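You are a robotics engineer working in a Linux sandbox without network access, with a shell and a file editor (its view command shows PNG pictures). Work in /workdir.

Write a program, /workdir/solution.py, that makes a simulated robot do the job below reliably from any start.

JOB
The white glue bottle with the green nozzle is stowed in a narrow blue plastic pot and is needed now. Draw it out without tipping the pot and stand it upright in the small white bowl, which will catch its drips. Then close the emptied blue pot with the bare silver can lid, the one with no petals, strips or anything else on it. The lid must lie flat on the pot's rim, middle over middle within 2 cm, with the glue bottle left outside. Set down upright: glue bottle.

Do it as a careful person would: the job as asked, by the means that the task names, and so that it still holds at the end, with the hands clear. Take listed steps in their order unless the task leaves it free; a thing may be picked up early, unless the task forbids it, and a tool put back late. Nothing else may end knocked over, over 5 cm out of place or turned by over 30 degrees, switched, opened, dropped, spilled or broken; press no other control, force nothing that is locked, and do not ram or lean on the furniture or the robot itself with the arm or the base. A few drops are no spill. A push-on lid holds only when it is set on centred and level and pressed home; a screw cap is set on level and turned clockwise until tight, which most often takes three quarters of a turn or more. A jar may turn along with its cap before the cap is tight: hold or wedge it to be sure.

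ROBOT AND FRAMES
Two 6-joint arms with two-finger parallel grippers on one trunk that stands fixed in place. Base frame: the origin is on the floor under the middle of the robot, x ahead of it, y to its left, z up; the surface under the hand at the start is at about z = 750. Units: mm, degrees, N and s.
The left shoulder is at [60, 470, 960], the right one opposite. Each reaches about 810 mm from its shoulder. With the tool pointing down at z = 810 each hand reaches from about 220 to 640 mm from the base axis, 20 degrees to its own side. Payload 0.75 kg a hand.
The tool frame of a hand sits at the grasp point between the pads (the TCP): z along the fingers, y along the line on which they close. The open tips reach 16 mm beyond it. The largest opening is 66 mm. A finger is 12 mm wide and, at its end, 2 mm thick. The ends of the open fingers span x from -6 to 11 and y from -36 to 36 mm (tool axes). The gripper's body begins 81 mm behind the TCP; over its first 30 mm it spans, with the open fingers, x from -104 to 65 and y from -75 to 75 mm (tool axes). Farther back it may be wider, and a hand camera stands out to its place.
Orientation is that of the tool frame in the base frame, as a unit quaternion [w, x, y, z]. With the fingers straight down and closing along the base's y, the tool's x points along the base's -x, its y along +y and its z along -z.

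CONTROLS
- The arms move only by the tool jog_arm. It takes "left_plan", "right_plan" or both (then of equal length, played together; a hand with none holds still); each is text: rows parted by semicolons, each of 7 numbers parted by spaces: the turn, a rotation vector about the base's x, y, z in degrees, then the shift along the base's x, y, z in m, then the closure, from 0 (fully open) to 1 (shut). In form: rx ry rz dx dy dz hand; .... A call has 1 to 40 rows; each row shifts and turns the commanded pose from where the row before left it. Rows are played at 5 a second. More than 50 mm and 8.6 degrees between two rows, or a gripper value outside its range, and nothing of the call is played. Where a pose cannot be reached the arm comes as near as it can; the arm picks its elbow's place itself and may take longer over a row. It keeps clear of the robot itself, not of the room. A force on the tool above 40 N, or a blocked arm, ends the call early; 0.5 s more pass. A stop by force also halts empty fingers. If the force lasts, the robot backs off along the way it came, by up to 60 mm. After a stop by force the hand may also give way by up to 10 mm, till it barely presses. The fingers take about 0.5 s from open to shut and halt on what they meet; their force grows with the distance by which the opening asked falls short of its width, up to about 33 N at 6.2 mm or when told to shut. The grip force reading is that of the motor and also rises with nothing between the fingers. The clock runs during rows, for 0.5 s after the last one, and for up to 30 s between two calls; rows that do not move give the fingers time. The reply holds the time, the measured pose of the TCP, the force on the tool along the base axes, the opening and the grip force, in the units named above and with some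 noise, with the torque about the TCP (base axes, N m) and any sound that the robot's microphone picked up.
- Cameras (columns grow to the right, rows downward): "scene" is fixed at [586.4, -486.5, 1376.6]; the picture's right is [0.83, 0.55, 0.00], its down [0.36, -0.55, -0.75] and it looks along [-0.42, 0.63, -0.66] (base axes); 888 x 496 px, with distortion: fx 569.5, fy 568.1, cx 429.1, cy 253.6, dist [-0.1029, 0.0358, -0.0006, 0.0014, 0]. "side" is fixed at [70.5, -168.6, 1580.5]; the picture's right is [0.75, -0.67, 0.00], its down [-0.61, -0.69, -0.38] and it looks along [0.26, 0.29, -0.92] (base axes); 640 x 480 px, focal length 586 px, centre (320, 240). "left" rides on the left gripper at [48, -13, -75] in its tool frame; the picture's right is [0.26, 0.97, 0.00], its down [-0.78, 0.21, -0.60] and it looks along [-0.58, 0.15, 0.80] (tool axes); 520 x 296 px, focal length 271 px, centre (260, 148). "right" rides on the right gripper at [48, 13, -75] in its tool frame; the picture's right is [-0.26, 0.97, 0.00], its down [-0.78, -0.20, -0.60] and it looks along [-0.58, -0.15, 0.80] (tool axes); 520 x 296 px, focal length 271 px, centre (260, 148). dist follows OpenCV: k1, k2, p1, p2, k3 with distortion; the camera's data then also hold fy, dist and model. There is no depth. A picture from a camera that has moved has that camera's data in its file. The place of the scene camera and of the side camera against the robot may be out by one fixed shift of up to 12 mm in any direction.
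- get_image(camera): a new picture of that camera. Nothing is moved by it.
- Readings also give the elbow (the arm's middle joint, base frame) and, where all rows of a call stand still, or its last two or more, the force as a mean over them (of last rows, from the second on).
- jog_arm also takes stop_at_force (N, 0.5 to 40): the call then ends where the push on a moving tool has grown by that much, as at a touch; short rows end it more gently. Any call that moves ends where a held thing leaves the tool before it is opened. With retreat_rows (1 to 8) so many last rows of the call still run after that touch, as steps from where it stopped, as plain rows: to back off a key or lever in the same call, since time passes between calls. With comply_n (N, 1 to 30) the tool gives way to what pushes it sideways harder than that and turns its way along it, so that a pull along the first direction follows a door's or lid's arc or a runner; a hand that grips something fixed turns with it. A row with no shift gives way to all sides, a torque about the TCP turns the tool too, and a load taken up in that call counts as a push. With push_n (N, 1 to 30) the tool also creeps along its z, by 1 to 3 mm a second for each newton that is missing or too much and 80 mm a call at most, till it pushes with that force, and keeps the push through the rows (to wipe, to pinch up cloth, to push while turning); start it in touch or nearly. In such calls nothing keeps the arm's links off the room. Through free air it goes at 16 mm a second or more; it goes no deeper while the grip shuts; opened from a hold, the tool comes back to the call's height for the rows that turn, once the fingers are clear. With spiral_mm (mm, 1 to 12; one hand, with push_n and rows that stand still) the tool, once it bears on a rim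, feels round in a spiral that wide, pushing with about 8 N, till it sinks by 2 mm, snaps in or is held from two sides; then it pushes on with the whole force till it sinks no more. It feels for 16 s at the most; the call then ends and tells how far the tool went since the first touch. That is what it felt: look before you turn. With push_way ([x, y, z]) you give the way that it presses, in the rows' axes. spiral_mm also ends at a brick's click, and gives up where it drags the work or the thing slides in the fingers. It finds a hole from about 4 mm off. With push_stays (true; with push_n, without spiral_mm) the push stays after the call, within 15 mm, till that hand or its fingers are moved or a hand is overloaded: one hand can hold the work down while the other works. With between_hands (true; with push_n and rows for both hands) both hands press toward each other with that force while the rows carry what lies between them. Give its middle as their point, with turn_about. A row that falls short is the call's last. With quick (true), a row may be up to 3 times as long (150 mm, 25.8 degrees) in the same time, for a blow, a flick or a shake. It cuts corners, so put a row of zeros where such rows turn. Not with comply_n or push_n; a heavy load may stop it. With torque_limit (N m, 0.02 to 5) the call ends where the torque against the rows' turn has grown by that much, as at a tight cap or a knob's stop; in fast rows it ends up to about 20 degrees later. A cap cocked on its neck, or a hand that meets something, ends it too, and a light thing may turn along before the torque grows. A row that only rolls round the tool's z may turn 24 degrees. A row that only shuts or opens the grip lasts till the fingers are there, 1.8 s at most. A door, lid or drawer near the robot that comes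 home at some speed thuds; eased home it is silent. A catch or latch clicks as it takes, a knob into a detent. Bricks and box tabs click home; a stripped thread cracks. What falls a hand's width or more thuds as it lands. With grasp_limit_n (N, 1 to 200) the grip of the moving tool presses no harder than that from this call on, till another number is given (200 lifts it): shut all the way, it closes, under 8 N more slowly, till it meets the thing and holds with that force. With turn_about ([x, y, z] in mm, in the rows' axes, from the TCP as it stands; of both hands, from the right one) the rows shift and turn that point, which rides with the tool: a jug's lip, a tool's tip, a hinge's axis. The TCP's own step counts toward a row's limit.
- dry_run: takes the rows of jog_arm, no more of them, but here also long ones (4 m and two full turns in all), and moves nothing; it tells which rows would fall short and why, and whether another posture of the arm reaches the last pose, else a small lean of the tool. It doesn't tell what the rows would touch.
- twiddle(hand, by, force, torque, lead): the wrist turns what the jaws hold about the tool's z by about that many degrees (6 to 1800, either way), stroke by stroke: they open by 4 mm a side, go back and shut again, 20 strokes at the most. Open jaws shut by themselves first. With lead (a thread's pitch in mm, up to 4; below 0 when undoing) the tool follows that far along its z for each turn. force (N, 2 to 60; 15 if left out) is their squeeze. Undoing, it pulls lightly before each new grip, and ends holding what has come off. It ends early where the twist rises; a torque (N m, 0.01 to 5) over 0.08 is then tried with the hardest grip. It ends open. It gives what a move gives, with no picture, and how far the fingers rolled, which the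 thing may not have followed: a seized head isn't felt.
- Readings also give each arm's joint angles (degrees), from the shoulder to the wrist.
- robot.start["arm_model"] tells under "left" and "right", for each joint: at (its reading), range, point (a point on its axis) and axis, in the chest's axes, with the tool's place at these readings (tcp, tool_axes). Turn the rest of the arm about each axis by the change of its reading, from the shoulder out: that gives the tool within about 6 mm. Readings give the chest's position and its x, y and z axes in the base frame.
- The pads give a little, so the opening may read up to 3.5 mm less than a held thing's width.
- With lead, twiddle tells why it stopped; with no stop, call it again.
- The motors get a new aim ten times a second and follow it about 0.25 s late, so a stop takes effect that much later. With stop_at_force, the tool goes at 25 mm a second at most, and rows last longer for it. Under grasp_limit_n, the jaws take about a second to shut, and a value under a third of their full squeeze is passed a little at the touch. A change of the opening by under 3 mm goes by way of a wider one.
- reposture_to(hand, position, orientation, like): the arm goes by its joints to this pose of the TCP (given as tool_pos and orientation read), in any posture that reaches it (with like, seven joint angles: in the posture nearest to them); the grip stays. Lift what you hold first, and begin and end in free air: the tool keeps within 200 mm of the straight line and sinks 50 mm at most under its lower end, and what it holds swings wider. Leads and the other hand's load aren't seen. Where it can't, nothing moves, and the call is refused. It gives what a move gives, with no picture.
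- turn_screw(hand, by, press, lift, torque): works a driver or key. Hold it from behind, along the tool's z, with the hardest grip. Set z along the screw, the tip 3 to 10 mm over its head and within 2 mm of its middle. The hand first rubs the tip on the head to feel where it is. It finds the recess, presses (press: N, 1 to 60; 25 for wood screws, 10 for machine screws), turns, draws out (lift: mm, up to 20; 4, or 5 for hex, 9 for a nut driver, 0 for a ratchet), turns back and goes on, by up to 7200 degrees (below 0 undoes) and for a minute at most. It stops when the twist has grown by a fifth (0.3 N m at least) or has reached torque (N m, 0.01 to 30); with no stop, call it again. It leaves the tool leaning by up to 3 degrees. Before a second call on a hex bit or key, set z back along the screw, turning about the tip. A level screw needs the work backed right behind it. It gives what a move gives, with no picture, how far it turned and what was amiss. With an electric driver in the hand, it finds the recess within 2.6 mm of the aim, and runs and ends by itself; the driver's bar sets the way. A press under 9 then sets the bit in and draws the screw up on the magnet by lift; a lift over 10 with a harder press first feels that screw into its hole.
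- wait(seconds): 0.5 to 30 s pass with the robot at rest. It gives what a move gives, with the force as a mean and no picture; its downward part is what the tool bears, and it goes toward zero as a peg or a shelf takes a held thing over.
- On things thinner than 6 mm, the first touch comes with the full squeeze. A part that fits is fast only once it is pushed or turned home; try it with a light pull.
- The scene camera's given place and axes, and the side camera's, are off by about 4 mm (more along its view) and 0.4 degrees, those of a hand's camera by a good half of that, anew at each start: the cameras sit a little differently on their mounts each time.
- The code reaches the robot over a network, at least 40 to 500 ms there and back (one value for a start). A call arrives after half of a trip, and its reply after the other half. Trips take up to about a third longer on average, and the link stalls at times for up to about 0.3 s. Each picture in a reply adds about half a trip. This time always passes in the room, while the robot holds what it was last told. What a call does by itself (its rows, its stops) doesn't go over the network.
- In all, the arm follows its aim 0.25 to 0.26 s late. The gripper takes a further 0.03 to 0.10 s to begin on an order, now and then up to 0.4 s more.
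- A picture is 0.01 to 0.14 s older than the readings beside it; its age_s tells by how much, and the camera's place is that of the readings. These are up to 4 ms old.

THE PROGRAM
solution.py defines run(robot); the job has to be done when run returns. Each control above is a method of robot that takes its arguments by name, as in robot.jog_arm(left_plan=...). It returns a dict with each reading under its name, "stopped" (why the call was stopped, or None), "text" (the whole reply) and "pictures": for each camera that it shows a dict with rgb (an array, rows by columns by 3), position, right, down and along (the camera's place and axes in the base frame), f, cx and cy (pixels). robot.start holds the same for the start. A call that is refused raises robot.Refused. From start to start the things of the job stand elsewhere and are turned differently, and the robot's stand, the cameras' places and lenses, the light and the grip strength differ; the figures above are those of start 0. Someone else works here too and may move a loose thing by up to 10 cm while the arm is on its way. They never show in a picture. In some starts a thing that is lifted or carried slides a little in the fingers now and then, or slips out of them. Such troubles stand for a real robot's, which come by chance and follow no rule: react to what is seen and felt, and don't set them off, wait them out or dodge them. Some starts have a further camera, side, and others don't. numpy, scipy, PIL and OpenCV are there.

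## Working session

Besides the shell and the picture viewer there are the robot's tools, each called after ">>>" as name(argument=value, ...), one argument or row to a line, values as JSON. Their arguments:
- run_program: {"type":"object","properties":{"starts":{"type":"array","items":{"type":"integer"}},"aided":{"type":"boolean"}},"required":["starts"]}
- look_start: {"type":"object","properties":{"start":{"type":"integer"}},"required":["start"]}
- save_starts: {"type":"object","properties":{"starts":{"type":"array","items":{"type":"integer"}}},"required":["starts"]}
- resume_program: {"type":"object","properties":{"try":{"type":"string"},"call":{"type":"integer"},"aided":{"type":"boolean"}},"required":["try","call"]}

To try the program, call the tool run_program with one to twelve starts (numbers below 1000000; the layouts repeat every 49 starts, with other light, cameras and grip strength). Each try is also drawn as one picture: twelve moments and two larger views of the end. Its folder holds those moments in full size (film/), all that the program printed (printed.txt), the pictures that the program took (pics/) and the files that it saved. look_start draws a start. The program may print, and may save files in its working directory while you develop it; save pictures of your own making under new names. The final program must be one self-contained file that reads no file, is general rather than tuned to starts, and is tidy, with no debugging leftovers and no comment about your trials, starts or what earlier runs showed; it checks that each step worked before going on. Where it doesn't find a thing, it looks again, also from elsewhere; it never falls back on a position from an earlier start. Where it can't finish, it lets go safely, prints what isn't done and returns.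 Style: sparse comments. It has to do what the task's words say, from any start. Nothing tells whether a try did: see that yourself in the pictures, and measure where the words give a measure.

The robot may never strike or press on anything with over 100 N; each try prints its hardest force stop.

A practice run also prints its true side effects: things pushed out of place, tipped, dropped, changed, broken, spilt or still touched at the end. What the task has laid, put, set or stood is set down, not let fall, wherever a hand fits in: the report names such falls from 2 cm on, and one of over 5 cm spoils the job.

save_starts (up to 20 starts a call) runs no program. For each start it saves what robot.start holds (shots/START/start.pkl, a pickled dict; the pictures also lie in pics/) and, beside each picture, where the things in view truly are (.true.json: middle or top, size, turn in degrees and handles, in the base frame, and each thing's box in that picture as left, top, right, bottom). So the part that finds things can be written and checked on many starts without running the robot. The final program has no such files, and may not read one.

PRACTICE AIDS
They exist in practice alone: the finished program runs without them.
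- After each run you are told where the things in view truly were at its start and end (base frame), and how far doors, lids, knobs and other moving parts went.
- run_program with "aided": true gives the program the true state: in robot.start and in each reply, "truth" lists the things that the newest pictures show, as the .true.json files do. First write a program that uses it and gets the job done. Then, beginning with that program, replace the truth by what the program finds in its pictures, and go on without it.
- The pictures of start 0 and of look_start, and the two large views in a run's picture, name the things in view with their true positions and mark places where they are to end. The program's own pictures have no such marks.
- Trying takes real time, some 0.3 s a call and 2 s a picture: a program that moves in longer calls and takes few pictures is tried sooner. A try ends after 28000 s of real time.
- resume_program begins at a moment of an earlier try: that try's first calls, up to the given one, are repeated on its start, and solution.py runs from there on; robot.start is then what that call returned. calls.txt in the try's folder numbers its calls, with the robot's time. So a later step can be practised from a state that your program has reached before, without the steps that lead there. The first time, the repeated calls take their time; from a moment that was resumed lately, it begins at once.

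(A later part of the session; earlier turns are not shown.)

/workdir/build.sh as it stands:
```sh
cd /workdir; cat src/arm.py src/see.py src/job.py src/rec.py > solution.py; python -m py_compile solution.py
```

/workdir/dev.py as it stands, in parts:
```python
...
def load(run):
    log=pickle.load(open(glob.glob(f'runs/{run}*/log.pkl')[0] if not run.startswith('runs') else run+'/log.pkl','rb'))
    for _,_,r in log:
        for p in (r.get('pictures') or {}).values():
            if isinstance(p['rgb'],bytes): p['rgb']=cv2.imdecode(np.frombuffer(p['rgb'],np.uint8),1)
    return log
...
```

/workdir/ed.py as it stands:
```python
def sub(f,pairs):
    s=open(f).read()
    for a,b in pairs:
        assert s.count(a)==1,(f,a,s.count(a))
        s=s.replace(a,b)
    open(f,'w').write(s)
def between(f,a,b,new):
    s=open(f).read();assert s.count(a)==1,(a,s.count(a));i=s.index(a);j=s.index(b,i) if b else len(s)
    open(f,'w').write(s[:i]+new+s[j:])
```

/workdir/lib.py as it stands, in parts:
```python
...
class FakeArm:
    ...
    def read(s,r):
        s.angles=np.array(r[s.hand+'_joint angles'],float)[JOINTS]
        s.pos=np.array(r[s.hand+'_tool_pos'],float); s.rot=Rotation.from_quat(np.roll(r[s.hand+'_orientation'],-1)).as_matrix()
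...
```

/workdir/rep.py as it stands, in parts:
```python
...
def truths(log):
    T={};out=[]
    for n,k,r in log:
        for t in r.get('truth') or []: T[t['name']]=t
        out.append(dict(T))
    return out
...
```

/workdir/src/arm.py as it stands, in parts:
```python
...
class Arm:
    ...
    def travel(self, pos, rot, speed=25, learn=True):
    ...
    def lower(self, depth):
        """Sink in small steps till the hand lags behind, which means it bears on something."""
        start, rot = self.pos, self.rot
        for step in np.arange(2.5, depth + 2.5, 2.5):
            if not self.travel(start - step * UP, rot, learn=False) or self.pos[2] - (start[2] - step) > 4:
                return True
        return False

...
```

>>> run_program(
  starts=[101,108,105,107,48,110,111,112],
  aided=true,
)

```text
start 101: the program ran to its end; ended at 321 s after 124 calls; force stops 0; side effects: none; picture: runs/028_start101/film.png
truly, at the start (base frame, mm): glue bottle middle [520.0, -10.0, 812.0], turned -90.0 degrees; bead bowl top [313.0, 139.0, 757.0], turned 110.0 degrees; bare can lid middle [430.0, -210.0, 836.0], turned -90.0 degrees; plastic pot middle [520.0, -10.0, 796.0], turned -90.0 degrees; bead jar middle [430.0, -210.0, 792.0], turned -90.0 degrees; glue nozzle middle [520.0, -10.0, 883.0], turned to 180.0 degrees (shut 0.0, open 180.0); bowl middle [313.0, 139.0, 769.0], turned 110.0 degrees; glue bottle collar middle [520.0, -10.0, 865.0], turned -90.0 degrees; hot glue stick middle [581.0, 338.0, 884.0], slid to 0.0 (shut 0.0, open 44.0); glue gun switch middle [620.0, 345.0, 907.0], slid to 0.0 (shut 0.0, open 12.0); glue gun middle [671.0, 354.0, 838.0], turned 10.0 degrees; paper rose middle [651.0, 70.0, 802.0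], turned -90.0 degrees; glue gun trigger middle [666.0, 353.0, 849.0], slid to -0.0 (shut 0.0, open 10.0); paper sheet middle [633.0, -149.0, 750.0]; paper scrap middle [674.0, 100.0, 790.0]; paper scrap middle [692.0, 75.0, 790.0]
truly, at the end (base frame, mm): glue bottle middle [321.0, 138.0, 815.0], turned -89.0 degrees; bead bowl top [316.0, 137.0, 757.0], turned 112.0 degrees; bare can lid middle [520.0, -19.0, 843.0], turned -78.0 degrees; plastic pot middle [522.0, -12.0, 796.0], turned -90.0 degrees; glue nozzle middle [321.0, 138.0, 886.0], turned to 180.0 degrees (shut 0.0, open 180.0); glue bottle collar middle [321.0, 138.0, 868.0], turned -89.0 degrees; bowl middle [316.0, 137.0, 769.0], turned 112.0 degrees; bead jar middle [430.0, -210.0, 792.0], turned -90.0 degrees; paper sheet middle [633.0, -149.0, 750.0]; paper rose middle [716.0, -54.0, 801.0], turned -90.0 degrees; paper rose middle [651.0, 70.0, 802.0], turned -90.0 degrees; can lid with two petals middle [710.0, -219.0, 791.0], turned -90.0 degrees; pencil middle [747.0, -90.0, 793.0], turned 68.0 degrees; paper petal middle [744.0, -194.0, 801.0]; tassel stand middle [722.0, 67.0, 838.0], turned -90.0 degrees; paper scrap middle [692.0, 75.0, 790.0]
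truly, parts that move: glue nozzle turns from 0 (shut) to 180 (open) degrees: 180 at the start, 180 to 180 on the way, 180 at the end; hot glue stick slides from 0 (shut) to 44 (open) mm: 0 at the start, 0 to 0 on the way, 0 at the end; glue gun switch slides from 0 (shut) to 12 (open) mm: 0 at the start, 0 to 0 on the way, 0 at the end; glue gun trigger slides from 0 (shut) to 10 (open) mm: -0 at the start, -0 to -0 on the way, -0 at the end

start 108: the program ran to its end; ended at 287 s after 137 calls; force stops 0; side effects: none; picture: runs/028_start108/film.png
truly, at the start (base frame, mm): glue bottle middle [520.0, -10.0, 812.0], turned -90.0 degrees; bead bowl top [318.0, -13.0, 757.0], turned 10.0 degrees; bare can lid middle [430.0, -210.0, 836.0], turned -90.0 degrees; plastic pot middle [520.0, -10.0, 796.0], turned -90.0 degrees; bead jar middle [430.0, -210.0, 792.0], turned -90.0 degrees; glue nozzle middle [520.0, -10.0, 883.0], turned to 180.0 degrees (shut 0.0, open 180.0); glue bottle collar middle [520.0, -10.0, 865.0], turned -90.0 degrees; bowl middle [318.0, -13.0, 769.0], turned 10.0 degrees; paper sheet middle [633.0, -149.0, 750.0]; paper sheet middle [620.0, -320.0, 751.0]; can lid with two petals middle [709.0, -219.0, 791.0], turned -90.0 degrees; paper rose middle [716.0, -54.0, 801.0], turned -90.0 degrees; paper petal middle [744.0, -194.0, 801.0]; hot glue stick middle [581.0, 338.0, 884.0], slid to 0.0 (shut 0.0, open 44.0); paper petal middle [753.0, -216.0, 802.0]; paper rose middle [651.0, 70.0, 802.0], turned -90.0 degrees
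truly, at the end (base frame, mm): glue bottle middle [318.0, -15.0, 815.0], turned -110.0 degrees; bead bowl top [318.0, -14.0, 757.0], turned 11.0 degrees; bare can lid middle [525.0, -21.0, 843.0], turned -66.0 degrees; plastic pot middle [527.0, -18.0, 796.0], turned -93.0 degrees; glue nozzle middle [318.0, -16.0, 886.0], turned to 180.0 degrees (shut 0.0, open 180.0); glue bottle collar middle [318.0, -16.0, 868.0], turned -110.0 degrees; bowl middle [318.0, -14.0, 769.0], turned 11.0 degrees; bead jar middle [430.0, -210.0, 792.0], turned -90.0 degrees; paper sheet middle [633.0, -149.0, 750.0]; paper rose middle [716.0, -54.0, 801.0], turned -90.0 degrees; paper rose middle [651.0, 70.0, 802.0], turned -90.0 degrees; can lid with two petals middle [709.0, -219.0, 791.0], turned -90.0 degrees; pencil middle [747.0, -90.0, 793.0], turned 68.0 degrees; paper petal middle [744.0, -194.0, 801.0]; tassel stand middle [722.0, 67.0, 838.0], turned -90.0 degrees; paper petal middle [753.0, -216.0, 802.0]
truly, parts that move: glue nozzle turns from 0 (shut) to 180 (open) degrees: 180 at the start, 180 to 180 on the way, 180 at the end; hot glue stick slides from 0 (shut) to 44 (open) mm: 0 at the start, 0 to 0 on the way, 0 at the end; glue gun switch slides from 0 (shut) to 12 (open) mm: 0 at the start, 0 to 0 on the way, 0 at the end; glue gun trigger slides from 0 (shut) to 10 (open) mm: -0 at the start, -0 to -0 on the way, -0 at the end

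start 105: the program ran to its end; ended at 257 s after 111 calls; force stops 0; side effects: none; picture: runs/028_start105/film.png
truly, at the start (base frame, mm): glue bottle middle [470.0, -10.0, 812.0], turned -90.0 degrees; bead bowl top [262.0, -92.0, 757.0], turned -100.0 degrees; bare can lid middle [380.0, -210.0, 836.0], turned -90.0 degrees; plastic pot middle [470.0, -10.0, 796.0], turned -90.0 degrees; glue nozzle middle [470.0, -10.0, 883.0], turned to 180.0 degrees (shut 0.0, open 180.0); glue bottle collar middle [470.0, -10.0, 865.0], turned -90.0 degrees; bead jar middle [380.0, -210.0, 792.0], turned -90.0 degrees; bowl middle [262.0, -92.0, 769.0], turned -100.0 degrees; paper rose middle [601.0, 70.0, 802.0], turned -90.0 degrees; paper scrap middle [624.0, 100.0, 790.0]; paper sheet middle [570.0, -320.0, 751.0]; paper scrap middle [642.0, 75.0, 790.0]; tassel stand middle [672.0, 67.0, 838.0], turned -90.0 degrees; can lid with two petals middle [659.0, -219.0, 791.0], turned -90.0 degrees; paper sheet middle [583.0, -149.0, 750.0]; glue gun middle [621.0, 354.0, 838.0], turned 10.0 degrees
truly, at the end (base frame, mm): glue bottle middle [260.0, -94.0, 815.0], turned -109.0 degrees; bare can lid middle [473.0, -17.0, 843.0], turned -65.0 degrees; plastic pot middle [471.0, -10.0, 796.0], turned -90.0 degrees; glue nozzle middle [260.0, -94.0, 886.0], turned to 180.0 degrees (shut 0.0, open 180.0); glue bottle collar middle [260.0, -94.0, 868.0], turned -109.0 degrees; bowl middle [262.0, -93.0, 769.0], turned -100.0 degrees; bead jar middle [380.0, -210.0, 792.0], turned -90.0 degrees; paper rose middle [666.0, -54.0, 801.0], turned -90.0 degrees; paper sheet middle [583.0, -149.0, 750.0]; paper rose middle [601.0, 70.0, 802.0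], turned -90.0 degrees; pencil middle [697.0, -90.0, 793.0], turned 68.0 degrees; can lid with two petals middle [659.0, -219.0, 791.0], turned -90.0 degrees; tassel stand middle [672.0, 67.0, 838.0], turned -90.0 degrees; paper petal middle [694.0, -194.0, 801.0]; paper scrap middle [642.0, 75.0, 790.0]; paper petal middle [703.0, -216.0, 802.0]
truly, parts that move: glue nozzle turns from 0 (shut) to 180 (open) degrees: 180 at the start, 180 to 180 on the way, 180 at the end; hot glue stick slides from 0 (shut) to 44 (open) mm: 0 at the start, 0 to 0 on the way, 0 at the end; glue gun trigger slides from 0 (shut) to 10 (open) mm: -0 at the start, -0 to -0 on the way, -0 at the end

start 107: the program ran to its end; ended at 256 s after 120 calls; force stops 0; side effects: none; picture: runs/028_start107/film.png
truly, at the start (base frame, mm): glue bottle middle [470.0, -10.0, 812.0], turned -90.0 degrees; bead bowl top [373.0, -48.0, 757.0], turned 85.0 degrees; bare can lid middle [380.0, -210.0, 836.0], turned -90.0 degrees; plastic pot middle [470.0, -10.0, 796.0], turned -90.0 degrees; glue nozzle middle [470.0, -10.0, 883.0], turned to 180.0 degrees (shut 0.0, open 180.0); glue bottle collar middle [470.0, -10.0, 865.0], turned -90.0 degrees; bead jar middle [380.0, -210.0, 792.0], turned -90.0 degrees; bowl middle [373.0, -48.0, 769.0], turned 85.0 degrees; paper sheet middle [570.0, -320.0, 751.0]; can lid with two petals middle [660.0, -219.0, 791.0], turned -90.0 degrees; ruler middle [685.0, -304.0, 791.0], turned -121.0 degrees; paper rose middle [601.0, 70.0, 802.0], turned -90.0 degrees; hot glue stick middle [531.0, 338.0, 884.0], slid to 0.0 (shut 0.0, open 44.0); paper sheet middle [583.0, -149.0, 750.0]; paper strip middle [707.0, -329.0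, 792.0]; paper petal middle [703.0, -216.0, 802.0]
truly, at the end (base frame, mm): glue bottle middle [373.0, -51.0, 815.0], turned -99.0 degrees; bead bowl top [373.0, -49.0, 757.0], turned 85.0 degrees; bare can lid middle [472.0, -18.0, 843.0], turned -66.0 degrees; plastic pot middle [472.0, -11.0, 796.0], turned -91.0 degrees; glue nozzle middle [373.0, -51.0, 886.0], turned to 180.0 degrees (shut 0.0, open 180.0); glue bottle collar middle [373.0, -51.0, 868.0], turned -99.0 degrees; bowl middle [373.0, -49.0, 769.0], turned 85.0 degrees; bead jar middle [380.0, -210.0, 792.0], turned -90.0 degrees; paper rose middle [666.0, -54.0, 801.0], turned -90.0 degrees; paper sheet middle [583.0, -149.0, 750.0]; paper rose middle [601.0, 70.0, 802.0], turned -90.0 degrees; pencil middle [697.0, -90.0, 793.0], turned 68.0 degrees; can lid with two petals middle [660.0, -219.0, 791.0], turned -90.0 degrees; paper petal middle [694.0, -194.0, 801.0]; tassel stand middle [672.0, 67.0, 838.0], turned -90.0 degrees; paper scrap middle [642.0, 75.0, 790.0]
truly, parts that move: glue nozzle turns from 0 (shut) to 180 (open) degrees: 180 at the start, 180 to 180 on the way, 180 at the end; hot glue stick slides from 0 (shut) to 44 (open) mm: 0 at the start, 0 to 0 on the way, 0 at the end; glue gun switch slides from 0 (shut) to 12 (open) mm: 0 at the start, 0 to 0 on the way, 0 at the end; glue gun trigger slides from 0 (shut) to 10 (open) mm: -0 at the start, -0 to -0 on the way, -0 at the end

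start 48: the program ran to its end; ended at 282 s after 135 calls; force stops 0; side effects: none; picture: runs/028_start48/film.png
truly, at the start (base frame, mm): glue bottle middle [470.0, 40.0, 812.0], turned -90.0 degrees; bead bowl top [344.0, 22.0, 757.0], turned -162.0 degrees; bare can lid middle [380.0, -160.0, 836.0], turned -90.0 degrees; plastic pot middle [470.0, 40.0, 796.0], turned -90.0 degrees; bead jar middle [380.0, -160.0, 792.0], turned -90.0 degrees; glue nozzle middle [470.0, 40.0, 883.0], turned to 180.0 degrees (shut 0.0, open 180.0); glue bottle collar middle [470.0, 40.0, 865.0], turned -90.0 degrees; bowl middle [344.0, 22.0, 769.0], turned -162.0 degrees; paper sheet middle [570.0, -270.0, 751.0]; paper sheet middle [583.0, -99.0, 750.0]; can lid with two petals middle [659.0, -169.0, 791.0], turned -90.0 degrees; hot glue stick middle [531.0, 388.0, 884.0], slid to 0.0 (shut 0.0, open 44.0); glue gun switch middle [571.0, 395.0, 907.0], slid to 0.0 (shut 0.0, open 12.0); paper rose middle [601.0, 120.0, 802.0], turned -90.0 degrees; ruler middle [685.0, -254.0, 791.0], turned -121.0 degrees; paper petal middle [694.0, -144.0, 801.0]
truly, at the end (base frame, mm): glue bottle middle [344.0, 17.0, 815.0], turned -104.0 degrees; bead bowl top [344.0, 21.0, 757.0], turned -161.0 degrees; bare can lid middle [473.0, 34.0, 843.0], turned -65.0 degrees; plastic pot middle [471.0, 42.0, 796.0], turned -90.0 degrees; glue nozzle middle [344.0, 17.0, 886.0], turned to 180.0 degrees (shut 0.0, open 180.0); glue bottle collar middle [344.0, 17.0, 868.0], turned -104.0 degrees; bowl middle [344.0, 21.0, 769.0], turned -161.0 degrees; bead jar middle [380.0, -160.0, 792.0], turned -90.0 degrees; paper sheet middle [583.0, -99.0, 750.0];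 paper rose middle [666.0, -4.0, 801.0], turned -90.0 degrees; paper rose middle [601.0, 120.0, 802.0], turned -90.0 degrees; can lid with two petals middle [659.0, -169.0, 791.0], turned -90.0 degrees; pencil middle [697.0, -40.0, 793.0], turned 68.0 degrees; paper petal middle [694.0, -144.0, 801.0]; tassel stand middle [672.0, 117.0, 838.0], turned -90.0 degrees; paper petal middle [703.0, -166.0, 802.0]
truly, parts that move: glue nozzle turns from 0 (shut) to 180 (open) degrees: 180 at the start, 180 to 180 on the way, 180 at the end; hot glue stick slides from 0 (shut) to 44 (open) mm: 0 at the start, 0 to 0 on the way, 0 at the end; glue gun switch slides from 0 (shut) to 12 (open) mm: 0 at the start, 0 to 0 on the way, 0 at the end; glue gun trigger slides from 0 (shut) to 10 (open) mm: -0 at the start, -0 to -0 on the way, -0 at the end

start 110: the program ran to its end; ended at 239 s after 107 calls; force stops 0; side effects: none; picture: runs/028_start110/film.png
truly, at the start (base frame, mm): glue bottle middle [520.0, 40.0, 812.0], turned -90.0 degrees; bead bowl top [271.0, -20.0, 757.0], turned -80.0 degrees; bare can lid middle [430.0, -160.0, 836.0], turned -90.0 degrees; plastic pot middle [520.0, 40.0, 796.0], turned -90.0 degrees; bead jar middle [430.0, -160.0, 792.0], turned -90.0 degrees; glue nozzle middle [520.0, 40.0, 883.0], turned to 180.0 degrees (shut 0.0, open 180.0); glue bottle collar middle [520.0, 40.0, 865.0], turned -90.0 degrees; bowl middle [271.0, -20.0, 769.0], turned -80.0 degrees; paper sheet middle [620.0, -270.0, 751.0]; paper sheet middle [633.0, -99.0, 750.0]; hot glue stick middle [581.0, 388.0, 884.0], slid to 0.0 (shut 0.0, open 44.0); can lid with two petals middle [709.0, -169.0, 791.0], turned -90.0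 degrees; paper rose middle [651.0, 120.0, 802.0], turned -90.0 degrees; glue gun switch middle [621.0, 395.0, 907.0], slid to 0.0 (shut 0.0, open 12.0); paper scrap middle [674.0, 150.0, 790.0]; paper petal middle [744.0, -144.0, 801.0]
truly, at the end (base frame, mm): glue bottle middle [271.0, -22.0, 815.0], turned -113.0 degrees; bead bowl top [271.0, -21.0, 757.0], turned -80.0 degrees; bare can lid middle [521.0, 36.0, 843.0], turned -75.0 degrees; plastic pot middle [520.0, 39.0, 796.0], turned -90.0 degrees; glue nozzle middle [271.0, -22.0, 886.0], turned to 180.0 degrees (shut 0.0, open 180.0); glue bottle collar middle [271.0, -22.0, 868.0], turned -113.0 degrees; bowl middle [271.0, -21.0, 769.0], turned -80.0 degrees; bead jar middle [430.0, -160.0, 792.0], turned -90.0 degrees; paper sheet middle [633.0, -99.0, 750.0]; paper rose middle [716.0, -4.0, 801.0], turned -90.0 degrees; paper rose middle [651.0, 120.0, 802.0], turned -90.0 degrees; pencil middle [747.0, -40.0, 793.0], turned 68.0 degrees; tassel stand middle [722.0, 117.0, 838.0], turned -90.0 degrees; can lid with two petals middle [709.0, -169.0, 791.0], turned -90.0 degrees; paper petal middle [744.0, -144.0, 801.0]; paper scrap middle [692.0, 125.0, 790.0]
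truly, parts that move: glue nozzle turns from 0 (shut) to 180 (open) degrees: 180 at the start, 180 to 180 on the way, 180 at the end; hot glue stick slides from 0 (shut) to 44 (open) mm: 0 at the start, 0 to 0 on the way, 0 at the end; glue gun switch slides from 0 (shut) to 12 (open) mm: 0 at the start, 0 to 0 on the way, 0 at the end; glue gun trigger slides from 0 (shut) to 10 (open) mm: -0 at the start, -0 to -0 on the way, -0 at the end

start 111: the program ran to its end; ended at 283 s after 124 calls; force stops 0; side effects: none; picture: runs/028_start111/film.png
truly, at the start (base frame, mm): glue bottle middle [470.0, 40.0, 812.0], turned -90.0 degrees; bead bowl top [258.0, -10.0, 757.0], turned 99.0 degrees; bare can lid middle [380.0, -160.0, 836.0], turned -90.0 degrees; plastic pot middle [470.0, 40.0, 796.0], turned -90.0 degrees; glue nozzle middle [470.0, 40.0, 883.0], turned to 180.0 degrees (shut 0.0, open 180.0); glue bottle collar middle [470.0, 40.0, 865.0], turned -90.0 degrees; bead jar middle [380.0, -160.0, 792.0], turned -90.0 degrees; bowl middle [258.0, -10.0, 769.0], turned 99.0 degrees; paper rose middle [601.0, 120.0, 802.0], turned -90.0 degrees; paper sheet middle [570.0, -270.0, 751.0]; paper sheet middle [583.0, -99.0, 750.0]; paper scrap middle [624.0, 150.0, 790.0]; hot glue stick middle [531.0, 388.0, 884.0], slid to 0.0 (shut 0.0, open 44.0); can lid with two petals middle [659.0, -169.0, 791.0], turned -90.0 degrees; paper scrap middle [642.0, 125.0, 790.0]; tassel stand middle [672.0, 117.0, 838.0], turned -90.0 degrees
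truly, at the end (base frame, mm): glue bottle middle [257.0, -11.0, 815.0], turned -103.0 degrees; bead bowl top [258.0, -10.0, 757.0], turned 99.0 degrees; bare can lid middle [475.0, 28.0, 843.0], turned -69.0 degrees; plastic pot middle [472.0, 41.0, 796.0], turned -91.0 degrees; glue nozzle middle [257.0, -11.0, 886.0], turned to 180.0 degrees (shut 0.0, open 180.0); glue bottle collar middle [257.0, -11.0, 868.0], turned -103.0 degrees; bowl middle [258.0, -10.0, 769.0], turned 99.0 degrees; bead jar middle [380.0, -160.0, 792.0], turned -90.0 degrees; paper sheet middle [583.0, -99.0, 750.0]; paper rose middle [666.0, -4.0, 801.0], turned -90.0 degrees; paper rose middle [601.0, 120.0, 802.0], turned -90.0 degrees; can lid with two petals middle [659.0, -169.0, 791.0], turned -90.0 degrees; pencil middle [697.0, -40.0, 793.0], turned 68.0 degrees; paper petal middle [694.0, -144.0, 801.0]; tassel stand middle [672.0, 117.0, 838.0], turned -90.0 degrees; paper petal middle [703.0, -166.0, 802.0]
truly, parts that move: glue nozzle turns from 0 (shut) to 180 (open) degrees: 180 at the start, 180 to 180 on the way, 180 at the end; hot glue stick slides from 0 (shut) to 44 (open) mm: 0 at the start, 0 to 0 on the way, 0 at the end; glue gun switch slides from 0 (shut) to 12 (open) mm: 0 at the start, 0 to 0 on the way, 0 at the end; glue gun trigger slides from 0 (shut) to 10 (open) mm: -0 at the start, -0 to -0 on the way, -0 at the end

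start 112: the program ran to its end; ended at 288 s after 127 calls; force stops 0; side effects: none; picture: runs/028_start112/film.png
truly, at the start (base frame, mm): glue bottle middle [470.0, 40.0, 812.0], turned -90.0 degrees; bead bowl top [333.0, 222.0, 757.0], turned -50.0 degrees; bare can lid middle [380.0, -160.0, 836.0], turned -90.0 degrees; plastic pot middle [470.0, 40.0, 796.0], turned -90.0 degrees; bowl middle [333.0, 222.0, 769.0], turned -50.0 degrees; glue nozzle middle [470.0, 40.0, 883.0], turned to 180.0 degrees (shut 0.0, open 180.0); glue bottle collar middle [470.0, 40.0, 865.0], turned -90.0 degrees; hot glue stick middle [531.0, 388.0, 884.0], slid to 0.0 (shut 0.0, open 44.0); bead jar middle [380.0, -160.0, 792.0], turned -90.0 degrees; glue gun switch middle [571.0, 395.0, 907.0], slid to 0.0 (shut 0.0, open 12.0); paper rose middle [601.0, 120.0, 802.0], turned -90.0 degrees; glue gun middle [621.0, 404.0, 838.0], turned 10.0 degrees; paper scrap middle [624.0, 150.0, 790.0]; glue gun trigger middle [616.0, 403.0, 849.0], slid to -0.0 (shut 0.0, open 10.0); paper scrap middle [642.0, 125.0, 790.0]; tassel stand middle [672.0, 117.0, 838.0], turned -90.0 degrees
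truly, at the end (base frame, mm): glue bottle middle [336.0, 221.0, 815.0], turned -78.0 degrees; bead bowl top [333.0, 222.0, 757.0], turned -49.0 degrees; bare can lid middle [472.0, 31.0, 843.0], turned -65.0 degrees; plastic pot middle [472.0, 36.0, 796.0], turned -89.0 degrees; glue nozzle middle [336.0, 221.0, 886.0], turned to 180.0 degrees (shut 0.0, open 180.0); glue bottle collar middle [336.0, 221.0, 868.0], turned -78.0 degrees; bowl middle [333.0, 222.0, 769.0], turned -49.0 degrees; bead jar middle [380.0, -160.0, 792.0], turned -90.0 degrees; paper sheet middle [583.0, -99.0, 750.0]; paper rose middle [666.0, -4.0, 801.0], turned -90.0 degrees; hot glue stick middle [531.0, 388.0, 884.0], slid to 0.0 (shut 0.0, open 44.0); paper rose middle [601.0, 120.0, 802.0], turned -90.0 degrees; can lid with two petals middle [659.0, -169.0, 791.0], turned -90.0 degrees; pencil middle [697.0, -40.0, 793.0], turned 68.0 degrees; glue gun switch middle [571.0, 395.0, 907.0], slid to 0.0 (shut 0.0, open 12.0); paper petal middle [694.0, -144.0, 801.0]
truly, parts that move: glue nozzle turns from 0 (shut) to 180 (open) degrees: 180 at the start, 180 to 180 on the way, 180 at the end; hot glue stick slides from 0 (shut) to 44 (open) mm: 0 at the start, 0 to 0 on the way, 0 at the end; glue gun switch slides from 0 (shut) to 12 (open) mm: 0 at the start, 0 to 0 on the way, 0 at the end; glue gun trigger slides from 0 (shut) to 10 (open) mm: -0 at the start, -0 to -0 on the way, -0 at the end
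```

```bash
cd /workdir && python rep.py 028; for s in 101 108 105 107 48 110 111 112; do echo -n "$s: "; awk '/lifted/{f=1} /down/{if(f) exit} f && /white bowl|miss/' runs/028_start$s/notes.txt | sed -e 's/see left white bowl \(....\).*/\1/' -e 's/^#[0-9]* *//' | tr '\n' ' '; echo; done; echo; awk '/plan /{f=1} f' runs/028_start111/notes.txt | grep -v "see " | cut -c1-110 | tail -32
```

```text
 48 t0 foot(0,-4) plan(32,100,4,100) ld(1,-1) ld(2,-7) END bot(0,-4,46)t0 lid(2,-8,47)t0 | lbowl.90 lbottle.38 rlid.82 lpot.42 llid.84
101 t1 foot(2,-4) plan(26,90,10,100) ld(-4,-2) ld(-1,-7) END bot(5,1,46)t0 lid(-2,-7,47)t0 | lbowl.66 lbottle.47 rlid.90 lpot.52 llid.78
105 t0 foot(-1,-2) plan(36,100,4,100) ld(2,-6) END bot(-2,-1,46)t0 lid(2,-7,47)t0 | lbowl.82 lbottle.41 rlid.84 lpot.44 llid.76
107 t1 foot(0,-1) plan(22,100,4,100) ld(0,-3) ld(1,-7) END bot(0,-2,46)t0 lid(0,-7,47)t0 | lbowl.84 lbottle.39 rlid.65 lpot.72 llid.54
108 t1 foot(0,-1) plan(32,100,10,100) ld(-2,-1) ld(-3,0) END bot(0,-1,46)t0 lid(-2,-3,47)t0 pot:11mm,-3deg,t0 | lbowl.81 lbottle.48 rlid.79 lpot.49 llid.79
110 t1 foot(1,-1) plan(26,90,10,100) ld(0,-4) END bot(0,-1,46)t0 lid(1,-3,47)t0 | lbowl.82 lbottle.52 rlid.80 lpot.74 llid.80
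111 t1 foot(0,-1) plan(36,100,4,100) ld(1,-4) ld(2,-11) END bot(-1,-1,46)t0 lid(3,-13,47)t0 | lbowl.93 lbottle.39 rlid.80 lpot.43 llid.76
112 t1 foot(3,0) plan(40,100,10,100) ld(1,-6) ld(0,-6) END bot(3,-1,46)t0 lid(0,-5,47)t0 | lbowl.89 lbottle.46 rlid.84 lpot.59 llid.80
101: 0.89 0.66 miss [ 1.2 -1.8  2.3] 0.64 miss [ 1.1 -0.1  0.5] 
108: 0.80 0.91 miss [-5.6 -0.8 -1.1] 0.94 miss [ 0.4  0.7 -0.5] 
105: 0.73 0.97 miss [-2.6  0.1  0. ] 
107: 0.65 0.94 miss [-0.5  1.5  0.7] 
48: 0.82 0.91 miss [-3.   2.  -1.5] 0.91 miss [ 0.1 -1.4  0.8] 
110: 0.73 0.93 miss [-1.   1.7 -0.9] 
111: 0.82 0.94 miss [-0.8 -7.5  1.7] 0.95 miss [-0.6  0.4 -0.3] 
112: 0.85 0.95 miss [ 8.3 -3.3  1.6] 0.95 miss [-0.   0.   0.3] 

#79 plan [ 18.8  36.1 100.    4.  100. ]
#80       TRUE bare can lid [379.0, -160.0, 941.0] tilt 5 yaw -90.0
#81       TRUE bare can lid [477.0, 37.0, 947.0] tilt 3 yaw -66.0
#82   offset [ 6.8 -6.4 95.8]
#83       TRUE bare can lid [468.0, 35.0, 889.0] tilt 3 yaw -65.0
#84       TRUE bare can lid [471.0, 36.0, 895.0] tilt 3 yaw -66.0
#85   offset [ 1.4 -6.9 46. ]
#86       TRUE bare can lid [471.0, 36.0, 868.0] tilt 3 yaw -66.0
#87       TRUE bare can lid [471.0, 36.0, 870.0] tilt 3 yaw -66.0
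#88   offset [ 1.  -7.3 21.5]
#89       TRUE bare can lid [470.0, 35.0, 866.0] tilt 4 yaw -66.0
#91       TRUE bare can lid [471.0, 36.0, 864.0] tilt 4 yaw -66.0
#92       TRUE bare can lid [470.0, 35.0, 859.0] tilt 3 yaw -66.0
#94       TRUE bare can lid [470.0, 35.0, 853.0] tilt 4 yaw -65.0
#95       TRUE bare can lid [471.0, 36.0, 851.0] tilt 4 yaw -66.0
#97       TRUE bare can lid [470.0, 36.0, 847.0] tilt 4 yaw -65.0
#98       TRUE bare can lid [470.0, 36.0, 845.0] tilt 3 yaw -65.0
#100       TRUE bare can lid [471.0, 36.0, 843.0] tilt 2 yaw -66.0
#103 liddown [ 2.4 -7.2 -7.9] [-1. -6. -0.]
#104       TRUE bare can lid [471.0, 35.0, 851.0] tilt 4 yaw -65.0
#105       TRUE bare can lid [472.0, 30.0, 851.0] tilt 3 yaw -66.0
#106       TRUE bare can lid [471.0, 30.0, 848.0] tilt 3 yaw -66.0
#107       TRUE bare can lid [472.0, 30.0, 846.0] tilt 3 yaw -66.0
#109       TRUE bare can lid [472.0, 30.0, 844.0] tilt 2 yaw -66.0
#110       TRUE bare can lid [472.0, 30.0, 842.0] tilt 1 yaw -66.0
#112       TRUE plastic pot [472.0, 41.0, 796.0] tilt 0 yaw -91.0
#113       TRUE bare can lid [474.0, 30.0, 842.0] tilt 0 yaw -66.0
#113 liddown [  4.1 -13.6  -6.8] [-2.6  0.8 -0. ]
#114       TRUE bare can lid [475.0, 28.0, 848.0] tilt 17 yaw -68.0
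#115       TRUE bare can lid [475.0, 28.0, 843.0] tilt 0 yaw -69.0
#118 closes [  4.7 -10.8   1. ] [  4.8 -12.2  -1.2] [-0.8  0.1 57. ]
#122 stands True [-1.6 -1.1 71. ]
```

```bash
cd /workdir && cat > t_rel.py <<'E'
import pickle,glob,re,numpy as np,sys
from rep import truths
np.set_printoptions(precision=0,suppress=True,linewidth=200)
for run in sorted(sum([glob.glob(f'runs/{p}*') for p in sys.argv[1:]],[])):
    log=pickle.load(open(run+'/log.pkl','rb'));TT=truths(log);notes=open(run+'/notes.txt').read()
    m=re.findall(r'#(\d+) liddown',notes)
    if not m or 'bare can lid' not in TT[-1]: continue
    i=int(m[-1]);out=run[5:].replace('_start',':').ljust(8)
    z0=log[i-1][2]['right_tool_pos'][2]
    for j in range(i-1,i+5):
        if log[j][0]!='jog_arm': continue
        L,P=TT[j]['bare can lid'],TT[j]['plastic pot'];d=np.array(L['centre'])-P['centre']
        out+=' | %+.0f,%+.0f t%d z%+.1f w%.0f f%+.0f'%(d[0],d[1],L['tilt'],log[j][2]['right_tool_pos'][2]-z0,log[j][2]['right_width'],log[j][2]['right_ft_force'][2])
    print(out)
E
python t_rel.py 024 025 027 028
```

```text
024:33   | -1,-6 t2 z+0.0 w1 f+9 | -1,-7 t0 z-4.9 w13 f+6 | -1,-7 t0 z-6.5 w32 f+8 | -1,-7 t0 z-8.3 w32 f-12 | -1,-7 t0 z+123.6 w32 f-9
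024:34   | +0,-7 t1 z+0.0 w1 f+7 | +1,-9 t20 z-7.0 w13 f+4 | +0,-8 t0 z-8.8 w33 f+3 | +0,-8 t0 z-10.1 w33 f-12 | +0,-8 t0 z+121.9 w33 f-7
024:35   | +2,-5 t2 z+0.0 w1 f+9 | +2,-4 t0 z-0.1 w13 f+0 | +2,-4 t0 z-0.2 w33 f+0 | +2,-4 t0 z-1.6 w33 f-12 | +2,-4 t0 z+127.7 w33 f-8
024:36   | -2,-6 t9 z+0.0 w1 f+5 | -3,-6 t1 z-4.4 w13 f+4 | -3,-6 t0 z-5.6 w33 f+6 | -3,-6 t0 z-8.4 w33 f-12 | -3,-6 t0 z+121.8 w33 f-9
024:37   | +0,-8 t0 z+0.0 w1 f+12 | +1,-8 t0 z-0.3 w13 f+0 | +1,-8 t0 z+0.1 w33 f+4 | +1,-8 t0 z-2.7 w33 f-12 | +1,-8 t0 z+128.0 w33 f-9
024:38   | +0,-8 t3 z+0.0 w1 f+5 | +0,-7 t0 z-4.5 w13 f+3 | +0,-7 t0 z-7.2 w33 f+8 | +0,-7 t0 z-9.9 w33 f-13 | +0,-7 t0 z+119.3 w33 f-9
024:39   | +0,-5 t9 z+0.0 w1 f+11 | +0,-4 t5 z+1.2 w14 f+0 | +0,-5 t0 z+1.1 w33 f+1 | +0,-5 t0 z+1.5 w33 f-12 | +0,-5 t0 z+133.5 w33 f-8
024:40   | -1,-3 t8 z+0.0 w1 f+9 | -1,-3 t2 z-1.9 w13 f+6 | -1,-3 t0 z-2.2 w33 f+6 | -1,-3 t0 z-5.2 w33 f-12 | -1,-3 t0 z+125.0 w33 f-8
024:41   | -1,-5 t10 z+0.0 w1 f+8 | -1,-5 t4 z-2.9 w13 f+7 | -1,-5 t0 z-3.1 w33 f+5 | -1,-5 t0 z-5.1 w33 f-11 | -1,-5 t0 z+123.9 w33 f-9
024:42   | +1,-8 t0 z+0.0 w1 f+11 | +1,-7 t0 z+2.0 w13 f+2 | +1,-7 t0 z+2.2 w33 f+3 | +1,-7 t0 z+1.2 w33 f-12 | +1,-7 t0 z+132.8 w33 f-7
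025:43   | +0,-6 t6 z+0.0 w1 f+8 | +0,-5 t2 z+0.2 w13 f-0 | +0,-5 t0 z+0.3 w33 f+1 | +0,-5 t0 z-1.4 w33 f-12 | +0,-5 t0 z+129.4 w33 f-9
025:45   | +2,-9 t1 z+0.0 w1 f+10 | +1,-10 t1 z-4.9 w12 f+6 | +1,-9 t0 z-5.4 w33 f+4 | +1,-9 t0 z-6.8 w33 f-13 | +1,-9 t0 z+123.9 w33 f-8
025:46   | +1,-8 t9 z+0.0 w1 f+8 | +1,-7 t4 z+0.6 w14 f+0 | +1,-8 t0 z+0.6 w33 f-1 | +1,-8 t0 z-1.6 w33 f-10 | +1,-8 t0 z+127.8 w33 f-9
025:47   | +3,-5 t0 z+0.0 w1 f+12 | +3,-5 t7 z-6.4 w13 f+4 | +3,-5 t0 z-6.6 w33 f+2 | +3,-5 t0 z-8.6 w33 f-12 | +3,-5 t0 z+119.1 w33 f-8
027:101  | -3,-4 t8 z+0.0 w1 f+10 | -3,-4 t0 z-3.5 w13 f+5 | -3,-4 t0 z-4.8 w33 f+7 | -3,-4 t0 z-9.0 w33 f-10 | -3,-4 t0 z+121.9 w33 f-8
027:108  | +0,-1 t1 z+0.0 w1 f+9 | +1,-3 t18 z-6.6 w13 f+8 | +0,-1 t0 z-7.7 w33 f+8 | +0,-1 t0 z-10.3 w33 f-13 | +0,-1 t0 z+120.5 w33 f-9
028:101  | -1,-7 t6 z+0.0 w1 f+9 | -2,-7 t0 z-8.3 w13 f+5 | -2,-7 t0 z-8.4 w33 f+6 | -2,-7 t0 z-10.1 w33 f-11 | -2,-7 t0 z+118.7 w33 f-8
028:105  | +2,-6 t1 z+0.0 w1 f+11 | +2,-7 t0 z+0.7 w12 f-3 | +2,-7 t0 z+0.8 w33 f+2 | +2,-7 t0 z-2.1 w33 f-12 | +2,-7 t0 z+128.7 w33 f-8
028:107  | +1,-7 t0 z+0.0 w1 f+9 | +0,-7 t0 z+0.4 w13 f+0 | +0,-7 t0 z+0.3 w33 f+0 | +0,-7 t0 z-0.5 w33 f-12 | +0,-7 t0 z+131.0 w33 f-8
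028:108  | -3,+0 t0 z+0.0 w1 f+8 | -2,-3 t24 z-7.7 w13 f+5 | -2,-3 t0 z-8.6 w33 f+4 | -2,-3 t0 z-12.1 w33 f-13 | -2,-3 t0 z+116.0 w33 f-9
028:110  | +0,-4 t10 z+0.0 w1 f+8 | +1,-3 t3 z-1.6 w13 f+4 | +1,-3 t0 z-4.4 w33 f+7 | +1,-3 t0 z-6.2 w33 f-12 | +1,-3 t0 z+125.7 w33 f-8
028:111  | +1,-11 t0 z+0.0 w1 f+13 | +3,-13 t17 z-9.6 w13 f+8 | +3,-13 t0 z-10.0 w33 f+8 | +3,-13 t0 z-10.2 w33 f-12 | +3,-13 t0 z+119.5 w33 f-9
028:112  | +0,-6 t2 z+0.0 w1 f+8 | +0,-5 t0 z+0.0 w13 f+1 | +0,-5 t0 z-0.1 w33 f+1 | +0,-5 t0 z-1.9 w33 f-10 | +0,-5 t0 z+129.1 w33 f-7
028:48   | +2,-7 t0 z+0.0 w1 f+12 | +2,-8 t0 z+0.9 w14 f-1 | +2,-8 t0 z+1.0 w33 f+2 | +2,-8 t0 z-0.7 w33 f-13 | +2,-8 t0 z+132.1 w33 f-9
```

```bash
cd /workdir && python - <<'E'
from ed import *
sub('src/arm.py',[
('''which means it bears on something."""''','''which means it bears on something; then stop pressing."""'''),
('''self.pos[2] - (start[2] - step) > 4:
''','''self.pos[2] - (start[2] - step) > 4:
                self.travel(self.pos, self.rot, learn=False)
''')])
E
sh build.sh; grep -n "def lower" -A9 solution.py
```

```text
175:    def lower(self, depth):
176-        """Sink in small steps till the hand lags behind, which means it bears on something; then stop pressing."""
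177-        start, rot = self.pos, self.rot
178-        for step in np.arange(2.5, depth + 2.5, 2.5):
179-            if not self.travel(start - step * UP, rot, learn=False) or self.pos[2] - (start[2] - step) > 4:
180-                self.travel(self.pos, self.rot, learn=False)
181-                return True
182-        return False
183-
184-    def rise(self, height):
```

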